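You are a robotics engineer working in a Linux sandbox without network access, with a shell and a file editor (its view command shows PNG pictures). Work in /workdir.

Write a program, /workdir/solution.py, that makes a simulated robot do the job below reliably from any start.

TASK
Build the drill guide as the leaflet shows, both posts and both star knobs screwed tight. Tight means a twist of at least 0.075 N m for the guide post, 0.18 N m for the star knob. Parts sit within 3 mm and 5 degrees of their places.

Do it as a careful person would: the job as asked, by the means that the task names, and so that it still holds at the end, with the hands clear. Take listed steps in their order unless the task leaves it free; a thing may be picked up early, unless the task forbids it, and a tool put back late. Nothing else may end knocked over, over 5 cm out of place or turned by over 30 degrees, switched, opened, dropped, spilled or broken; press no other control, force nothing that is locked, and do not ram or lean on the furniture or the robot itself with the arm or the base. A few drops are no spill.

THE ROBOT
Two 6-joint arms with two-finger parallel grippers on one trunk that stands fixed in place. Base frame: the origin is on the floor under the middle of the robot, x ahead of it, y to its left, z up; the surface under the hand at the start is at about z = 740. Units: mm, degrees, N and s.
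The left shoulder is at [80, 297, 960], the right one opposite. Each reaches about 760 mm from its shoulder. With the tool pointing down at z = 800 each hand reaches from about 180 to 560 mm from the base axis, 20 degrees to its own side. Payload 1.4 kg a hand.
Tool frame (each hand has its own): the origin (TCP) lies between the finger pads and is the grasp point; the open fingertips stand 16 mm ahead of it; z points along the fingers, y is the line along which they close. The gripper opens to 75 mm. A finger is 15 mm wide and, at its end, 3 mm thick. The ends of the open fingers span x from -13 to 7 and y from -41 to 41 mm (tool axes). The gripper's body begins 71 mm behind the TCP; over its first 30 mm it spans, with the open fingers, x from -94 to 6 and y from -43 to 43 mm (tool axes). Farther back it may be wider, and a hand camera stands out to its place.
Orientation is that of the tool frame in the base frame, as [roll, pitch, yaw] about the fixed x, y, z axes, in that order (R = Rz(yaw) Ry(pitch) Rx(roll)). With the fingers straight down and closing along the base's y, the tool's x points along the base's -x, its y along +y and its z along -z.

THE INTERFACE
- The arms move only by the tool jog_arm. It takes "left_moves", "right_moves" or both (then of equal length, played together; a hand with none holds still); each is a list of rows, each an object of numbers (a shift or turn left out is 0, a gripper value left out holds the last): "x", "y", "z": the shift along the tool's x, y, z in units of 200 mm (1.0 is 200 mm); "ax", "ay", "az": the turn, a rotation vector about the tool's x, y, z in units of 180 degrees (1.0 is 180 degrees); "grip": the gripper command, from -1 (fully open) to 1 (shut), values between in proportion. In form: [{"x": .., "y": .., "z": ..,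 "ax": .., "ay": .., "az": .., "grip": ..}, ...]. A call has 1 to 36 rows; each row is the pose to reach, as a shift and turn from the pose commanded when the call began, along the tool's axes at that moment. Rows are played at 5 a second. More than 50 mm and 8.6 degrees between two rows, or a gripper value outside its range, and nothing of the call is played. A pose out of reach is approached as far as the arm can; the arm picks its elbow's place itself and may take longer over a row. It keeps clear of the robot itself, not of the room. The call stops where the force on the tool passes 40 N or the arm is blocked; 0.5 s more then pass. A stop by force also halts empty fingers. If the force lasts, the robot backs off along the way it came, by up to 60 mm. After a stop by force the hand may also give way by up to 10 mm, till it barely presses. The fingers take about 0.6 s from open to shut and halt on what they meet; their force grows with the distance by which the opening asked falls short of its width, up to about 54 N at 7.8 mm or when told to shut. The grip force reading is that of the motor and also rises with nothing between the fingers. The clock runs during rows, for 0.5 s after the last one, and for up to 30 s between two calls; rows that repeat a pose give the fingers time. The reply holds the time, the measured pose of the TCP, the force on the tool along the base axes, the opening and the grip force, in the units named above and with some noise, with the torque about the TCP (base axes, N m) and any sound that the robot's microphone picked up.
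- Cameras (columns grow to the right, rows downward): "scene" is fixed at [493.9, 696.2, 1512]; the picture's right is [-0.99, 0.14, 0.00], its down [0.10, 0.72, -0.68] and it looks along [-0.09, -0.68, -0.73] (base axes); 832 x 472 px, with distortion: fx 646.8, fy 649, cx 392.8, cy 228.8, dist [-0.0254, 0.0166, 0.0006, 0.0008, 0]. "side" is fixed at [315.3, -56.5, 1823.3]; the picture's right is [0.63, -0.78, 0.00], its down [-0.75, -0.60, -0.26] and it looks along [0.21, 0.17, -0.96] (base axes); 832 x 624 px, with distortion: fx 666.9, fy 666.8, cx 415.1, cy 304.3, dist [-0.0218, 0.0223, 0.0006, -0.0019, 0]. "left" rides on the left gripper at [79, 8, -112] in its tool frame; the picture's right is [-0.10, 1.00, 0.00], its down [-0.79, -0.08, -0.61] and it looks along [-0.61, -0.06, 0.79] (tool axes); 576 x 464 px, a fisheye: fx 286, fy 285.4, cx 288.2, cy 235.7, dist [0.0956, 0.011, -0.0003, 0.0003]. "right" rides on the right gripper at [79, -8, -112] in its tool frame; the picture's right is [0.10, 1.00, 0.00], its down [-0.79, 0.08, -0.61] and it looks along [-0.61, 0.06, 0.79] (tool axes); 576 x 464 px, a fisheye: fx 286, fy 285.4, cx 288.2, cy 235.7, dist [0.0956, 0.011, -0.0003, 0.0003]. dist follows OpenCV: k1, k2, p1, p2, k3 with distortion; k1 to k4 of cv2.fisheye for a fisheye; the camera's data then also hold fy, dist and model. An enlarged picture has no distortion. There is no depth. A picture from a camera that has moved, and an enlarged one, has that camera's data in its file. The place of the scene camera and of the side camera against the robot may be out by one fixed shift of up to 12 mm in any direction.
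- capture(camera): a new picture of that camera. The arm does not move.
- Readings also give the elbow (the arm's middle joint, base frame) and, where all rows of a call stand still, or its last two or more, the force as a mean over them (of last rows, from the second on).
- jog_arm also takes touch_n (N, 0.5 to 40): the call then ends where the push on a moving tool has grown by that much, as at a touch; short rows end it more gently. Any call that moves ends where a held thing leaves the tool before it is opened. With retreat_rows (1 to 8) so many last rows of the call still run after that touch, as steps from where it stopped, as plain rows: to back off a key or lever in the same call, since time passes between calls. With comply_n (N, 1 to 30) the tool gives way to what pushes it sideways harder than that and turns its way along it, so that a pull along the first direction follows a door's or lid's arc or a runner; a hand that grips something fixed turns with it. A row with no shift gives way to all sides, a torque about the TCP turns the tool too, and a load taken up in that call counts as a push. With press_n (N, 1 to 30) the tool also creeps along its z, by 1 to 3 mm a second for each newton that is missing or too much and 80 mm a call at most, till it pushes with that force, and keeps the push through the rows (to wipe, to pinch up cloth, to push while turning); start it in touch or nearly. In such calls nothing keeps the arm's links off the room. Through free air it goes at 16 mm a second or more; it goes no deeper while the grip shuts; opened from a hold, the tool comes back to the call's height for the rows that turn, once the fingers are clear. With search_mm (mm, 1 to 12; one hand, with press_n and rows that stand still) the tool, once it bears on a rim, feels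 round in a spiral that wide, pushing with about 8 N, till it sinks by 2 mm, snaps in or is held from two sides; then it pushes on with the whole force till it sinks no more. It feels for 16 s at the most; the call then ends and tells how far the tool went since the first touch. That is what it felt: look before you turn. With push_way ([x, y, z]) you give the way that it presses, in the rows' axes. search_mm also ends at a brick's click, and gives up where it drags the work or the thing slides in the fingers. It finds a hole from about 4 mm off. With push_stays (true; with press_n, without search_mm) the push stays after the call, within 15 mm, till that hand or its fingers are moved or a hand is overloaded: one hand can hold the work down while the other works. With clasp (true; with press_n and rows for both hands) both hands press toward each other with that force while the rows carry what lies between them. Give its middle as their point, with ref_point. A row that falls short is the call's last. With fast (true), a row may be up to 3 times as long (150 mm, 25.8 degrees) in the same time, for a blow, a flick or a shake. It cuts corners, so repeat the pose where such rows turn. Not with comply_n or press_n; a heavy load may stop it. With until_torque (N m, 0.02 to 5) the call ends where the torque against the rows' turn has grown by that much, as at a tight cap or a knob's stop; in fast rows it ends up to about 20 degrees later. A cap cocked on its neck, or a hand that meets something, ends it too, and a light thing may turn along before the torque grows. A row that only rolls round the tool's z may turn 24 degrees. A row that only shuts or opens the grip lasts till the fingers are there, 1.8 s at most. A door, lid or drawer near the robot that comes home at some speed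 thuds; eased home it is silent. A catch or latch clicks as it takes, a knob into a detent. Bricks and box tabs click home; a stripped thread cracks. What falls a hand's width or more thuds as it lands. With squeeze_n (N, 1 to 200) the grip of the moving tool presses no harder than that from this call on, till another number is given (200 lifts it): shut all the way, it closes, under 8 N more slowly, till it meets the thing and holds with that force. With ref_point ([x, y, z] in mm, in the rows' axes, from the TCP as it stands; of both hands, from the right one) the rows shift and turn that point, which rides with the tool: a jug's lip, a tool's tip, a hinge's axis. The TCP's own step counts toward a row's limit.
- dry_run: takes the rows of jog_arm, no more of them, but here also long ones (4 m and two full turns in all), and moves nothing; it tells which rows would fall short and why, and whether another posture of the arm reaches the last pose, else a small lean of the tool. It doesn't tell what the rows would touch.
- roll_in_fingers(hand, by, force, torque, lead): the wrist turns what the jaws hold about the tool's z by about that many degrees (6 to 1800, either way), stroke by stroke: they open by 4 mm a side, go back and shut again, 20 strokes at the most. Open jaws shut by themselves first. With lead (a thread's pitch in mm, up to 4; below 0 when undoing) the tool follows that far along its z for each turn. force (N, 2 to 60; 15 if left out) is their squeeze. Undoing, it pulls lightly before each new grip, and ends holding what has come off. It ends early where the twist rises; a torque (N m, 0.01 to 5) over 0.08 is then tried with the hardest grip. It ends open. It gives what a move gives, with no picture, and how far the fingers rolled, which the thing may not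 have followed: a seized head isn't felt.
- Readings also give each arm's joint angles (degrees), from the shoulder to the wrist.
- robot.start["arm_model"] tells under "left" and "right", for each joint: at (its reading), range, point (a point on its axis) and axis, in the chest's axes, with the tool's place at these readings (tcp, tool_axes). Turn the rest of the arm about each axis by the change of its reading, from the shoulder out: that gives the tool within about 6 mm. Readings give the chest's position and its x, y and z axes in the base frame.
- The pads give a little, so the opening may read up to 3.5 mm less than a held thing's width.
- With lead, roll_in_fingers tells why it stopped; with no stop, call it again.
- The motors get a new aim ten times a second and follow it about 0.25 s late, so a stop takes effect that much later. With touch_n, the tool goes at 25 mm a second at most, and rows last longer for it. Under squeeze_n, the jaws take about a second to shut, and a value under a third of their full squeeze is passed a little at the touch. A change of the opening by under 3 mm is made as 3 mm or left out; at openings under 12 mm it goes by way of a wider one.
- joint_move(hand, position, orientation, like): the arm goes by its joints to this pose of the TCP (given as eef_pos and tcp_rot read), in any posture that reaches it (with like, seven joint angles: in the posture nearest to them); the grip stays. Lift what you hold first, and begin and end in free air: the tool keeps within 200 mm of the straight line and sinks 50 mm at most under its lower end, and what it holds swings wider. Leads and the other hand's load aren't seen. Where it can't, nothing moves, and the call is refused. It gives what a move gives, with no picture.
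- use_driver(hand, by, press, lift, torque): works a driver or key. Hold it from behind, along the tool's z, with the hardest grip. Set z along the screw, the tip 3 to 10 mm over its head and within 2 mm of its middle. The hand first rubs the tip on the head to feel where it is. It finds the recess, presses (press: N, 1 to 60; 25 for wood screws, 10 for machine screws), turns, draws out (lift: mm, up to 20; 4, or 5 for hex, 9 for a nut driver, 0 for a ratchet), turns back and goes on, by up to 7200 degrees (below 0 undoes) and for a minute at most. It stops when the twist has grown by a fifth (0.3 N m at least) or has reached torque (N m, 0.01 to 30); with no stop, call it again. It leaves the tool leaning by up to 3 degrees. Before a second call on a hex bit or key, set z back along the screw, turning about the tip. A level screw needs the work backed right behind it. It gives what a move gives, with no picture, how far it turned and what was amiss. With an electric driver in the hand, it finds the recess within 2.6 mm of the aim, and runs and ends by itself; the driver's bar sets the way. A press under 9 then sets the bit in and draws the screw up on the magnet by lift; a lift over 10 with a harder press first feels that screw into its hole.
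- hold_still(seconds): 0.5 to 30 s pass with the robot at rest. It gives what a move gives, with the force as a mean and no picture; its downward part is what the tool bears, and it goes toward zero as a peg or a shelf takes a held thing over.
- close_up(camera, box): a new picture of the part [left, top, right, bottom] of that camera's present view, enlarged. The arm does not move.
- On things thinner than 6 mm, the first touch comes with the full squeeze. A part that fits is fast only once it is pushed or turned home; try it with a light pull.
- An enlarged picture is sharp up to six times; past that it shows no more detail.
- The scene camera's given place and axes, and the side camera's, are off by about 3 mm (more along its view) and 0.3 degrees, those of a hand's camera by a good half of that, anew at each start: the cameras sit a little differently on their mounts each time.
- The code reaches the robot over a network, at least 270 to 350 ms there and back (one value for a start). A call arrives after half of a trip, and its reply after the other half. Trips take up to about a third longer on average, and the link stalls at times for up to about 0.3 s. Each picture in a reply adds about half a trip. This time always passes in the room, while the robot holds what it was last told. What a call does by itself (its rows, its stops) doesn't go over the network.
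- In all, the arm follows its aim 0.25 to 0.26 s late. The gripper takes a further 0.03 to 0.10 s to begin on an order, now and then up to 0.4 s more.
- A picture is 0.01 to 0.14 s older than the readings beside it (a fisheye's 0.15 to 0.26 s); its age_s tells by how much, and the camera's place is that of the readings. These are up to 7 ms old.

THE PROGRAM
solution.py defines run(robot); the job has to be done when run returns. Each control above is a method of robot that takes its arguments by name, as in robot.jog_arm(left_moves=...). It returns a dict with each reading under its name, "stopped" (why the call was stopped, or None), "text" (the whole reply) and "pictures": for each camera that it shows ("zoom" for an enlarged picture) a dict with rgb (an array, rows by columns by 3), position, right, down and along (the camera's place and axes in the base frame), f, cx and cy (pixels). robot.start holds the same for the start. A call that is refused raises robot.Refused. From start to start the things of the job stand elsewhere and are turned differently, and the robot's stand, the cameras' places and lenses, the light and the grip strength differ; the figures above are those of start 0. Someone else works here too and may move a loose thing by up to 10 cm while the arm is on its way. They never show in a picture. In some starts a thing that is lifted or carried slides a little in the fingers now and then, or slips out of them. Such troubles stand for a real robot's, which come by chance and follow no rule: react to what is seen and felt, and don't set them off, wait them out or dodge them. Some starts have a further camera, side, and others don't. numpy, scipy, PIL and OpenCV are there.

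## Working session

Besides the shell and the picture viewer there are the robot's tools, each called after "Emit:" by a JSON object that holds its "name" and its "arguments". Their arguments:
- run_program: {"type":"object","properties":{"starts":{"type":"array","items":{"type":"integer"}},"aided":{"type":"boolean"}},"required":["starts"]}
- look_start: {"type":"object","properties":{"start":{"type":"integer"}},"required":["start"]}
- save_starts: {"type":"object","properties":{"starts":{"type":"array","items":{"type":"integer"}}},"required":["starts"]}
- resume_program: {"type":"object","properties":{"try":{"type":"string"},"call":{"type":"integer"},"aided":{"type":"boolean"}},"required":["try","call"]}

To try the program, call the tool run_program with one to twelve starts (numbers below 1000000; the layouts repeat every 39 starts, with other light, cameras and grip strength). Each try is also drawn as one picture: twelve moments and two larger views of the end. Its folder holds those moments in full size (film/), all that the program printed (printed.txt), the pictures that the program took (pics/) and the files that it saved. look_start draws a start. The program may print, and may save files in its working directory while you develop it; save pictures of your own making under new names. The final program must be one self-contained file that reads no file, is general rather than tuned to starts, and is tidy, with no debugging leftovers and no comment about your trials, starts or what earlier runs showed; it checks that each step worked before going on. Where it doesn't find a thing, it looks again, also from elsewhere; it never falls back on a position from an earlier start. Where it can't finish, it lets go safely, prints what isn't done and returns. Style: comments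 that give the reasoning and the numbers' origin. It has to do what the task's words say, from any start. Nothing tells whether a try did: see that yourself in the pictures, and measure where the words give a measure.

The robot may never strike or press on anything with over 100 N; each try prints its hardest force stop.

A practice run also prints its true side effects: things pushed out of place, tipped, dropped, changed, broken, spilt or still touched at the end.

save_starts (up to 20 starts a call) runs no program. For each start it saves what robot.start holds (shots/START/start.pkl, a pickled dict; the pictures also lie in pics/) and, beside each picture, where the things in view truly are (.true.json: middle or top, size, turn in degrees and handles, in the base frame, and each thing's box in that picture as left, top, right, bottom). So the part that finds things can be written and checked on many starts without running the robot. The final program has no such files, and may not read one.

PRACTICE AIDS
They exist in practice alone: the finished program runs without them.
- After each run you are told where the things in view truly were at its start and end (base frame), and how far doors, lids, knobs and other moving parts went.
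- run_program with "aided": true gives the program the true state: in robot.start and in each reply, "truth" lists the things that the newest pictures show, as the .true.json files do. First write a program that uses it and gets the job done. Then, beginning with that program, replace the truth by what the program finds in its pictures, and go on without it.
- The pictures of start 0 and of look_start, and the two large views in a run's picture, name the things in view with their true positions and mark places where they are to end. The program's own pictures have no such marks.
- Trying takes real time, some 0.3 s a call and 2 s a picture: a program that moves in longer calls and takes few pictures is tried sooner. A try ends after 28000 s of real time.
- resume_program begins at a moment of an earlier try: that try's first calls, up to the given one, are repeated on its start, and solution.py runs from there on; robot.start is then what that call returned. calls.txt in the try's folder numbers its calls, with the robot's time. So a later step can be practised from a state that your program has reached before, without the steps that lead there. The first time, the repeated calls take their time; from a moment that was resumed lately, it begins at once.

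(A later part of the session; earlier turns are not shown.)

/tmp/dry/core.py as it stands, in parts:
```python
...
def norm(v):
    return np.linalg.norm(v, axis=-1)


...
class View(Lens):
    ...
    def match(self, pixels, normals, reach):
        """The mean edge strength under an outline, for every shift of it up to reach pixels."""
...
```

```bash
cd /workdir && f(){ grep -v -E "travel|step${2:+|$2}" runs/029_start$1/log.txt | sed -E 's/ +/ /g; s/\[ /[/g' | cut -c1-135; }; f 4 "fit |finger|guess|at grasp|closed|try .* 0\.[0-3]|plan bush .* -([3-9][0-9]|1[0-9][0-9]|2[3-9])\." | awk '$1>=112 && $1<=250' | head -64
```

```text
112 151 STOP jog_arm stopped in row 6 (left hand): the held thing left the tool; the commanded pose is now the measured one
116 159 try bush [453.02 -437.43] 3 -0.05
116 159 try bush [446.18 -456.22] 80 -0.05
116 159 try bush [453.34 -460.14] 80 -0.05
116 159 try bush [461.5 -459.94] 80 -0.05
116 159 try bush [468.46 -455.7 ] 80 -0.05
116 159 try bush [472.38 -448.54] 80 -0.05
116 159 try bush [472.18 -440.38] 80 -0.05
116 159 try bush [467.94 -433.42] 80 -0.05
116 159 try bush [460.78 -429.51] 80 -0.05
116 159 try bush [452.62 -429.7 ] 80 -0.05
116 159 try bush [445.66 -433.94] 80 -0.05
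116 159 try bush [441.75 -441.1 ] 80 -0.05
116 159 try bush [441.94 -449.26] 80 -0.05
116 159 try bush [454.84 -439.6 ] 180 -0.05
117 159 try bush [156.28 196.24] 3 -0.05
117 159 try bush [152.03 219.53] 80 -0.05
117 159 try bush [144.38 216.68] 80 -0.05
117 159 try bush [155.91 198.75] 180 -0.05
118 159 try bush [571.68 10.98] 3 -0.05
118 159 try bush [573.36 -0.38] 80 -0.05
118 159 try bush [581.5 -0.81] 80 -0.05
118 159 try bush [588.77 2.9 ] 80 -0.05
118 159 try bush [593.64 17.89] 80 -0.05
118 159 try bush [589.93 25.15] 80 -0.05
118 159 try bush [583.09 29.6 ] 80 -0.05
118 159 try bush [574.95 30.02] 80 -0.05
118 159 try bush [563.24 19.47] 80 0.78
118 159 try bush [562.81 11.33] 80 -0.05
118 159 try bush [566.51 4.06] 80 -0.05
118 159 try bush [574.16 12.69] 180 -0.05
118 159 bush believed [582.39 21.83 751.36] foot 748.7 lean 80.4 true [593. 29. 748.] [733. 764.] 81 -101.0
135 186 bush believed [582.18 21.6 750.35] foot 747.7 lean 80.4 true [593. 29. 748.] [733. 764.] 81 -101.0
138 190 lifted 18.0 [1.84 -0.85 -1.97] [0.87 0.19 1.21 1.24 -0.36 -0.25]
138 190 bush believed [582.36 21.69 791.86] foot 789.0 lean 79.6 true [592. 29. 790.] [774. 805.] 81 -102.0
142 199 lower 20.96 [-2. 1. -13.2 0.1 0.09 0.04] [-2.03 -0.02 6.79]
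143 200 TRUTH moved bush [368. 326. 748.] tilt 81 yaw -83.0
145 202 bush believed [360.65 320.19 746.57] foot 746.8 lean 90.7 true [368. 326. 748.] [733. 764.] 81 -83.0
145 202 plan bush left -22.15 (270, 66, 25)
155 217 bush believed [358.21 322.19 748.65] foot 748.9 lean 91.0 true [368. 326. 748.] [733. 764.] 81 -83.0
158 221 lifted 18.0 [2.14 0.45 -2.25] [-1.25 0.18 -0.89 -0. -1.42 0.57]
158 221 bush believed [358.51 321. 787.77] foot 787.6 lean 89.4 true [368. 324. 787.] [772. 803.] 80 -83.0
162 227 lower 18.41 [-0.5 0.5 -8.2 0.02 0.5 0.1 ] [-0.52 0.15 5.37]
165 231 bush believed [357.64 312.21 749.61] foot 749.5 lean 89.7 true [367. 322. 748.] [733. 764.] 81 -84.0
165 231 plan bush left -22.1 (270, 66, 25)
173 241 bush believed [357.98 323.27 751.9 ] foot 751.5 lean 88.5 true [367. 322. 748.] [733. 764.] 81 -84.0
174 244 TRUTH moved bush [366. 326. 749.] tilt 80 yaw -89.0
176 246 lifted 17.4 [0.53 0.28 -1.92] [-0.41 0.36 2.27 -0.05 -1.89 0.67]
176 246 bush believed [358.41 323.49 791.55] foot 790.7 lean 86.8 true [368. 326. 789.] [775. 804.] 80 -89.0
180 252 lower 18.2 [-2.4 -0.3 -6.3 -0.12 1.5 -0.1 ] [-3.15 -0.12 5.17]
183 255 bush believed [354.38 319.34 750.05] foot 749.5 lean 88.2 true [362. 319. 748.] [733. 764.] 81 -86.0
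183 255 plan bush left -21.65 (270, 60, 25)
186 257 try spring [166.15 111.12] 0 0.43
186 257 spring believed [152.04 82.92 767.5 ] foot 740.0 lean 0.0 true [397. 219. 767.] [740. 795.] 0 -61.0
193 266 FAILED the bush is no longer where it was
196 268 try spring [390.26 215.26] 0 0.61
196 268 spring believed [389.76 215.42 767.5 ] foot 740.0 lean 0.0 true [397. 219. 767.] [740. 795.] 0 -61.0
197 268 try spring [575.24 285.76] 0 0.73
197 268 spring believed [581.73 287.62 767.5 ] foot 740.0 lean 0.0 true [588. 292. 767.] [740. 795.] 0 -63.0
197 268 plan bush left -22.26 (270, 60, 25)
200 274 try spring [167.31 114.01] 0 0.42
210 285 bush believed [355.03 317.73 748.79] foot 748.2 lean 87.9 true [362. 319. 748.] [733. 764.] 81 -86.0
213 290 lifted 18.0 [3.83 0.38 -1.64] [-1.04 0.08 0.04 -0.06 -0.96 0.26]
213 290 bush believed [356.05 317.32 790.82] foot 790.0 lean 87.1 true [364. 319. 790.] [775. 806.] 80 -85.0
```

```bash
cd /workdir && cat > dev/idstat.py <<'E'
import re,glob,sys,collections,numpy as np
T=collections.defaultdict(list);F=collections.defaultdict(list)
for f in glob.glob('/workdir/runs/02[6-9]_*/log.txt'):
    best={}
    for l in open(f):
        m=re.match(r'\s*(\d+)\s+\d+\s+try (\w+) .* ([\d.-]+)$',l)
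        if m: k=(m[1],m[2]); best[k]=max(best.get(k,0),float(m[3]))
        m=re.match(r'\s*(\d+)\s+\d+\s+(\w+) believed \[(.*?)\].*true \[(.*?)\]',l)
        if m and (m[1],m[2]) in best:
            a,b=(np.array(x.split(),float) for x in (m[3],m[4])); (T if np.linalg.norm(a-b)<40 else F)[m[2]].append(best.pop((m[1],m[2])))
for k in T: print(k,'true',np.percentile(T[k],[0,10,50]).round(2),len(T[k]),'false',sorted(F[k]))
E
python3 dev/idstat.py
```

```text
base true [0.42 0.7  0.76] 21 false []
carriage true [0.48 0.52 0.79] 25 false [0.48]
yoke true [0.62 0.65 0.7 ] 23 false []
insert true [0.42 0.62 0.79] 36 false [0.45]
seat true [0.44 0.66 0.71] 82 false []
knob true [0.45 0.58 0.71] 78 false []
spring true [0.42 0.52 0.65] 68 false [0.42, 0.43, 0.43, 0.43, 0.43, 0.44, 0.44, 0.45, 0.47, 0.55, 0.62, 0.66, 0.77, 0.95]
bush true [0.78 0.78 0.78] 1 false []
rack true [0.48 0.5  0.64] 13 false []
```

```bash
cd /workdir; wc -l src/*.py dev/*.py; cat src/a_geometry.py
```

```text
   410 src/a_geometry.py
   572 src/b_vision.py
   310 src/c_motion.py
   232 src/d_finding.py
   497 src/e_hands.py
   143 src/f_job.py
    19 dev/col1.py
  2164 dev/core.py
    75 dev/dbg.py
    17 dev/err1.py
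    37 dev/err2.py
    28 dev/exp_base.py
     4 dev/fr1.py
     9 dev/fr2.py
    96 dev/geo.py
    19 dev/grip1.py
    14 dev/grip2.py
    43 dev/grip3.py
    11 dev/idstat.py
    15 dev/lay.py
    14 dev/meas1.py
    28 dev/off1.py
    18 dev/off2.py
    21 dev/off3.py
    11 dev/off4.py
    22 dev/play1.py
    23 dev/reach2.py
    76 dev/sim.py
    10 dev/t1.py
   152 dev/vis0.py
    23 dev/x1.py
    33 dev/x10.py
    39 dev/x11.py
    41 dev/x2.py
    18 dev/x3.py
    22 dev/x4.py
     7 dev/x5.py
    25 dev/x6.py
    11 dev/x7.py
    11 dev/x8.py
    11 dev/x9.py
  5331 total
import contextlib
import functools
import itertools

import cv2
import numpy as np
from scipy.sparse.csgraph import dijkstra
from scipy.spatial import ConvexHull
from scipy.spatial.transform import Rotation

cv2.setNumThreads(1)

TABLE = 740.0       # height of the table top, from the task
UP = np.array([0.0, 0.0, 1.0])
DEG = np.pi / 180
TIP = np.array([0.0, 0.0, 12.0])    # the middle of the fingertips' pads, in the tool frame


# ---------------------------------------------------------------------------------------------
# Rigid poses: 4 x 4 matrices, in mm
# ---------------------------------------------------------------------------------------------

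def pose(R=None, p=(0, 0, 0)):
    T = np.eye(4)
    if R is not None:
        T[:3, :3] = R
    T[:3, 3] = p
    return T


def shift(x=0.0, y=0.0, z=0.0):
    return pose(None, (x, y, z))


def inv(T):
    return pose(T[:3, :3].T, -T[:3, :3].T @ T[:3, 3])


def apply(T, points):
    return np.asarray(points, float) @ T[:3, :3].T + T[:3, 3]


def rot(vector):
    return cv2.Rodrigues(np.array(vector, float))[0]


def rotvec(R):
    return Rotation.from_matrix(R[:3, :3]).as_rotvec()


def spun(degrees):
    return pose(rot(UP * degrees * DEG))


def step(six):
    """The pose made of a shift and a rotation vector."""
    return pose(rot(six[3:]), six[:3])


def difference(A, B):
    """Shift and rotation vector, in world axes, that take pose A to pose B."""
    return np.r_[B[:3, 3] - A[:3, 3], rotvec(B[:3, :3] @ A[:3, :3].T)]


def moved(T, six):
    """The inverse of difference()."""
    return pose(rot(six[3:]) @ T[:3, :3], T[:3, 3] + six[:3])


def adjoint(T):
    """Carries a small motion (shift, turn) from the frame T to the frame that T is given in."""
    A = np.zeros((6, 6))
    A[:3, :3] = A[3:, 3:] = T[:3, :3]
    A[:3, 3:] = np.cross(T[:3, 3], T[:3, :3].T).T
    return A


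def norm(v):
    return np.linalg.norm(v, axis=-1)


def unit(v):
    return v / (norm(v)[..., None] + 1e-12)


def cross(a, b):
    return np.array([a[1] * b[2] - a[2] * b[1], a[2] * b[0] - a[0] * b[2], a[0] * b[1] - a[1] * b[0]])


def angle_about(axis, a, b):
    """The turn about the axis, in radians, from direction a to direction b."""
    return np.arctan2(axis @ cross(a, b), a @ b - (a @ axis) * (b @ axis))


def heading(v):
    return np.arctan2(v[1], v[0]) / DEG


def lean(T):
    """Degrees between the frame's z and the vertical."""
    return np.arccos(np.clip(T[2, 2], -1, 1)) / DEG


def upright(T):
    """The same frame, stood straight about its origin."""
    axis = cross(T[:3, 2], UP)
    return pose(rot(unit(axis) * lean(T) * DEG) @ T[:3, :3], T[:3, 3])


def tool_pose(point, azimuth, tilt):
    """Fingers closing level, tilted from straight down towards the azimuth (degrees)."""
    return shift(*point) @ spun(azimuth) @ pose(rot([0, (180 - tilt) * DEG, 0]))


# ---------------------------------------------------------------------------------------------
# Shapes: edges to match in pictures, and solids that hide things or stand in the way
# ---------------------------------------------------------------------------------------------

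class Shape:
    """Made of upright tubes and convex hulls. Each edge has a trust: the rims that touch the
    table merge with their own shadow and show 1 to 2 mm too wide, so they count little."""

    def __init__(self, colour=None, period=0):
        self.colour = colour
        self.period = period    # degrees after which it looks the same again; 0 for round things
        self.finest = np.inf    # pixels per mm beyond which its texture spoils its outline
        self.curves, self.walls, self.tubes, self.hulls = [], [], [], []
        self.skin = np.zeros((0, 3))

    def curve(self, points, trust=1.0):
        points = np.array(points, float)
        run = np.r_[0, np.cumsum(norm(np.diff(points, axis=0)))]
        self.curves.append((points, run, trust))
        return self

    def circle(self, r, z, x=0.0, trust=1.0):
        a = np.linspace(0, 2 * np.pi, 73)
        return self.curve(np.c_[x + r * np.cos(a), r * np.sin(a), z + 0 * a], trust)

    def tube(self, r, z0, z1, x=0.0, bore=0.0, outline=True):
        self.tubes.append((x, r, bore, z0, z1))
        if outline:
            self.walls.append((x, r, z0, z1))
        a = np.linspace(0, 2 * np.pi, max(8, int(r)), endpoint=False)
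        for z in np.linspace(z0, z1, 2 + int((z1 - z0) / 7)):
            self.skin = np.r_[self.skin, np.c_[x + r * np.cos(a), r * np.sin(a), z + 0 * a]]
        return self

    def hull(self, corners, spacing=7.0):
        corners = np.array(corners, float)
        hull = ConvexHull(corners)
        self.hulls.append(np.unique(hull.equations.round(6), axis=0))
        points = [corners]
        for a, b, c in corners[hull.simplices]:
            n = 1 + int(max(norm(b - a), norm(c - a), norm(c - b)) / spacing)
            points.append([a + (b - a) * i / n + (c - a) * j / n
                           for i in range(n + 1) for j in range(n + 1 - i)])
        points = np.vstack(points)
        first = np.unique(np.round(points / spacing), axis=0, return_index=True)[1]
        self.skin = np.r_[self.skin, corners, points[first]]
        return self

    def box(self, xs, ys, zs, spacing=7.0):
        return self.hull([(x, y, z) for x in xs for y in ys for z in zs], spacing)

    def resting(self, point, azimuth, tilt):
        """Its pose on the table, with its middle over the point, tilted about its x axis."""
        T = spun(azimuth) @ pose(rot([tilt * DEG, 0, 0]))
        return shift(*(point[:2] - apply(T, self.bounds[0])[:2]), TABLE - apply(T, self.skin)[:, 2].min()) @ T

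    def coloured(self):
        """The part of the skin that has the shape's colour."""
        return self.skin

    def bounds(self):
        """The middle of the box round the shape, its half sizes, and half its diagonal."""
        low, high = self.skin.min(0), self.skin.max(0)
        return (low + high) / 2, (high - low) / 2, norm(high - low) / 2

    def edges(self, eye, spacing):
        """Points on the edges that an eye sees, with the edge's direction and trust at each."""
        curves = list(self.curves)
        for x, r, z0, z1 in self.walls:
            far = np.hypot(eye[0] - x, eye[1])
            if far > 1.05 * r:
                for a in np.arctan2(eye[1], eye[0] - x) + np.array([-1, 1]) * np.arccos(r / far):
                    ends = np.array([(x + r * np.cos(a), r * np.sin(a), z) for z in (z0, z1)])
                    curves.append((ends, np.array([0, z1 - z0]), 1.0))
        found = []
        for points, run, trust in curves:
            n = max(2, int(run[-1] / spacing))
            at = (np.arange(n) + 0.5) * run[-1] / n
            i = np.searchsorted(run, at) - 1
            way = unit(points[i + 1] - points[i])
            found.append(np.c_[points[i] + way * (at - run[i])[:, None], way, np.full(n, trust)])
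        found = np.vstack(found)
        found = found[~self.hides(found[:, :3], eye, -0.15)]
        return found[:, :3], found[:, 3:6], found[:, 6]

    def hides(self, points, eye, grow):
        """Which points the solids, grown by that much, hide from the eye."""
        far = norm(eye - points)
        way = unit(eye - points) + 1e-9
        flat = way[:, 0] ** 2 + way[:, 1] ** 2
        hidden = np.zeros(len(points), bool)

        def through_disc(x, r):
            mid = ((x - points[:, 0]) * way[:, 0] - points[:, 1] * way[:, 1]) / flat
            outside = ((points[:, 0] - x) ** 2 + points[:, 1] ** 2 - r * r) / flat
            half = np.sqrt(np.maximum(mid * mid - outside, 0))
            return mid - half, mid + half

        for x, r, bore, z0, z1 in self.tubes:
            low, high = ((z - points[:, 2]) / way[:, 2] for z in (z0 - grow, z1 + grow))
            a, b = through_disc(x, r + grow)
            a = np.maximum(np.maximum(np.minimum(low, high), a), 0)
            b = np.minimum(np.minimum(np.maximum(low, high), b), far)
            length = b - a
            if bore > max(grow, 0):
                c, d = through_disc(x, bore - grow)
                length -= np.maximum(np.minimum(b, d) - np.maximum(a, c), 0)
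            hidden |= length > 0.05
        for planes in self.hulls:
            rate = way @ planes[:, :3].T + 1e-12
            at = (grow - points @ planes[:, :3].T - planes[:, 3]) / rate
            enter = np.where(rate < 0, at, 0).max(1).clip(0)
            hidden |= np.minimum(np.where(rate > 0, at, np.inf).min(1), far) - enter > 0.05
        return hidden

    def distance(self, points):
        """The least distance of the points from the solids; below zero inside."""
        least = np.inf
        for x, r, bore, z0, z1 in self.tubes:
            out = np.hypot(points[:, 0] - x, points[:, 1])
            out = np.maximum(out - r, bore - out if bore else -r)
            up = np.maximum(points[:, 2] - z1, z0 - points[:, 2])
            both = np.where((out > 0) & (up > 0), np.hypot(out, up), np.maximum(out, up))
            least = min(least, both.min())
        for planes in self.hulls:
            least = min(least, (points @ planes[:, :3].T + planes[:, 3]).max(1).min())
        return least


def clearance(solids, others, enough):
    """The least distance between two lists of (shape, pose), up to enough."""
    least = enough
    for b, B in others:
        middle, half, radius = b.bounds
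        back = inv(B)
        for a, A in solids:
            T = back @ A
            if norm(apply(T, a.bounds[0]) - middle) < a.bounds[2] + radius + least:
                points = apply(T, a.skin)
                points = points[(np.abs(points - middle) < half + max(least, 1)).all(1)]
                if len(points):
                    least = min(least, b.distance(points))
    return least


# The parts' measures below were taken from enlarged pictures. Each origin is the middle of the
# part's underside, and x runs along the line of the two posts.
POST_X = 60.0       # from the middle of the base to each post
BOSS_TOP = 26.0
POCKET_FLOOR = 5.0
POST_LENGTH = 181.0
POST_FOOT = 14.0    # the threaded end that goes into the boss
POST_SHOULDER = 153.6


def base_shape():
    s = Shape("teal", 180)
    for z, trust in ((9.6, 1.0), (0.0, 0.05)):
        for k in (-1, 1):
            s.curve([(85 * k, -37, z), (85 * k, 37, z)], trust)
            s.curve([(-67, 54.9 * k, z), (67, 54.9 * k, z)], trust)
    s.hull([(x * i, y * j, z) for x, y in ((84.8, 38), (79, 49), (68, 54.7))
            for i in (-1, 1) for j in (-1, 1) for z in (0, 9.5)], 12)
    for x in (-POST_X, POST_X):
        s.tube(12.95, 10, BOSS_TOP, x, bore=6.5).circle(12.95, BOSS_TOP - 0.2, x)
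        s.circle(12.95, 10, x, 0.2).circle(6.5, BOSS_TOP, x).circle(5.3, BOSS_TOP - 1.2, x)
    s.tube(28.85, 10, 16, bore=23.9).circle(28.85, 15.8).circle(28.85, 10, 0, 0.2)
    return s.circle(23.9, 16).circle(22.45, 14.6)


def ring_shape(colour, r, height, mouth, bore):
    s = Shape(colour).tube(r, 0, height, bore=mouth)
    s.circle(r - 0.15, height - 0.15).circle(r - 0.15, 0.15, trust=0.05)
    return s.circle(mouth, height).circle(bore, height - mouth + bore).circle(bore, 0)


def bush_shape():
    s = Shape("steel").tube(9.4, 20, 32).tube(6, 0, 20)
    return s.circle(9.2, 31.8).circle(9.4, 20, trust=0.3).circle(3.4, 32).circle(5.7, 0.3)


def post_shape():
    s = Shape("steel").tube(6, POST_FOOT, POST_SHOULDER - 1).tube(4.9, 0.5, POST_FOOT)
    s.tube(2.95, POST_SHOULDER, POST_LENGTH - 0.5).circle(2.7, POST_LENGTH - 0.3)
    s.circle(6, POST_SHOULDER - 1).circle(5, POST_SHOULDER)
    return s.circle(6, POST_FOOT).circle(4.6, 0.3)


def spring_shape():
    s = Shape("steel").tube(9.5, 0, 55, bore=7.5)
    s.finest = 1.3      # the coils blur into a grey tube
    return s.circle(9.5, 54.5).circle(7.5, 54.5, trust=0.3).circle(9.5, 0.5, trust=0.05)


def carriage_shape():
    s = Shape("teal", 180).box((-50, 50), (-8.7, 8.7), (56.8, 80.7))
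    s.tube(17.85, 52.5, 84.7).circle(17.85, 84.7).circle(17.85, 52.5)
    for k in (-1, 1):
        x = k * POST_X
        s.tube(13.35, 49, 85.2, x, bore=6.45)
        s.circle(13.35, 85.2, x).circle(6.45, 85.2, x).circle(13.35, 49, x, 0.05)
        for y in (-8.7, 8.7):
            for z in (56.8, 80.7):
                s.curve([(19 * k, y, z), (46 * k, y, z)])
    s.coloured = s.skin
    s.tube(14.6, 16, 52.5).tube(6, 0, 16, outline=False)
    s.tube(11, 84.7, 87, outline=False).circle(11, 87)
    # The hexagonal drive shank: 10 mm across its flats, with two corners on the y axis.
    a = np.arange(30, 391, 60) * DEG
    top = np.c_[5.75 * np.cos(a), 5.75 * np.sin(a), 104 + 0 * a]
    for corner in top[:6]:
        s.curve([corner, corner - 17 * UP], 0.3)
    return s.curve(top, 0.3).hull(np.r_[top[:6], top[:6] - 17 * UP])


def yoke_shape():
    s = Shape("red", 180).tube(35.85, 0, 16, bore=25.9)
    s.circle(35.85, 15.8).circle(25.9, 15.8)
    s.circle(35.85, 0.2, trust=0.05).circle(25.9, 0.2, trust=0.05)
    for k in (-1, 1):
        x = k * POST_X
        s.tube(12.45, 0, 16, x, bore=3.45).box((32 * k, 52 * k), (-9.3, 9.3), (0, 15.4))
        s.circle(12.45, 15.8, x).circle(3.45, 15.8, x).circle(12.45, 0.2, x, 0.05)
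        for y in (-9.3, 9.3):
            s.curve([(36 * k, y, 15.4), (50 * k, y, 15.4)])
            s.curve([(36 * k, y, 0.2), (50 * k, y, 0.2)], 0.05)
    return s


def knob_shape():
    s = Shape("black", 60).tube(8.5, 0, 9).circle(8.5, 0.2, trust=0.05).circle(3.2, 20)
    a = np.arange(0, 361, 5) * DEG
    r = 13.4 + 1.33 * np.cos(6 * a)
    for z, scale in ((9.0, 1.0), (18.5, 1.0), (20.0, 0.89)):
        s.curve(np.c_[scale * r * np.cos(a), scale * r * np.sin(a), z + 0 * a])
    s.tube(11.9, 9, 19.8, outline=False)
    return s.hull([(13.4 * np.cos(b), 13.4 * np.sin(b), z) for b in a[:-1:12] for z in (9, 18.5)])


def rack_shape():
    """The wooden block with the posts and the bush in it."""
    s = Shape("wood", 360).box((-95, 95), (-40, 40), (0, 34), 12)
    for z, trust in ((34, 1.0), (0, 0.05)):
        s.curve([(-95, -40, z), (95, -40, z), (95, 40, z), (-95, 40, z), (-95, -40, z)], trust)
    return s


def rest_shape():
    """The wooden stand under the carriage; only in the way, never looked for."""
    s = Shape().box((-80, 80), (-32, 32), (0, 8), 12)
    return s.box((-76, -44), (-21, 21), (8, 62), 12).box((44, 76), (-21, 21), (8, 62), 12)


def finger_shape(side):
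    """One finger, in the tool frame, with its pad at y = 0."""
    def mirrored(points):
        return np.array(points, float) * [1, side, 1]

    s = Shape()
    s.hull(mirrored([(6, 0, 16), (6, 2.6, 16), (-6.6, 0, 15), (-6.6, 2.6, 15),
                     (6, 1, -11.5), (6, 7.7, -11.5), (-29, 0.6, -11.5), (-29, 7.7, -11.5)]), 3.5)
    s.hull(mirrored([(6, 1, -11.5), (6, 7.7, -11.5), (-29, 0.6, -11.5), (-29, 7.7, -11.5),
                     (-62, 2, -47), (-62, 22, -47), (6, 2, -47), (6, 22, -47)]))
    s.hull(mirrored([(-62, 2, -47), (-62, 22, -47), (6, 2, -47), (6, 22, -47)]
                    + [(x, y, z) for x in (6, -102) for y in (3, 28) for z in (-60, -76)]))
    # Its outline against the table, as the hand's own camera sees it.
    for ends in ([(3.2, 0, 15.6), (-5.5, -0.1, 14.7)], [(-9.4, 0, 11.4), (-29.3, 0.6, -12.1)],
                 [(6, 3, 14.1), (5.9, 7.15, -8.8)], [(5.9, 8.65, -14), (6.1, 17.55, -35.8)],
                 [(5.3, 0.95, 16), (5.7, 1.7, 16.1)]):
        s.curve(mirrored(ends))
    return s


def gripper_shape():
    """The gripper's body and motor."""
    s = Shape().box((-100, 9), (-46, 46), (-100, -71)).tube(30, -200, -100, -44)
    s.box((-100, 6), (-30, 30), (-71, -59))     # the fingers' racks
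    return s.box((-98, -70), (-20, 20), (-122, -100))


SHAPES = {
    "base": base_shape(), "insert": ring_shape("orange", 22, 24, 7.8, 6.4), "bush": bush_shape(),
    "post": post_shape(), "seat": ring_shape("yellow", 13, 14, 7.7, 6.7), "spring": spring_shape(),
    "carriage": carriage_shape(), "yoke": yoke_shape(), "knob": knob_shape(),
    "rack": rack_shape(), "rest": rest_shape(), "gripper": gripper_shape(),
    "finger+": finger_shape(1), "finger-": finger_shape(-1),
    # A tilted cube on a bar; wide enough for either hand, as the two sit to opposite sides.
    "camera": Shape().box((-14, 75), (-16, 16), (-128, -114))
                     .hull([(x, y, z) for x, z in ((87, -105), (70, -118), (101, -122), (84, -136)) for y in (-21, 21)]),
    # The wrist's two motors, in the frame of the last joint's housing.
    "wrist": Shape().box((-148, -70), (-32, 32), (-230, -148), 10)
                    .box((-110, -10), (-42, 42), (-285, -200), 10),
    "forearm": Shape().tube(45, -30, 270),
}
```

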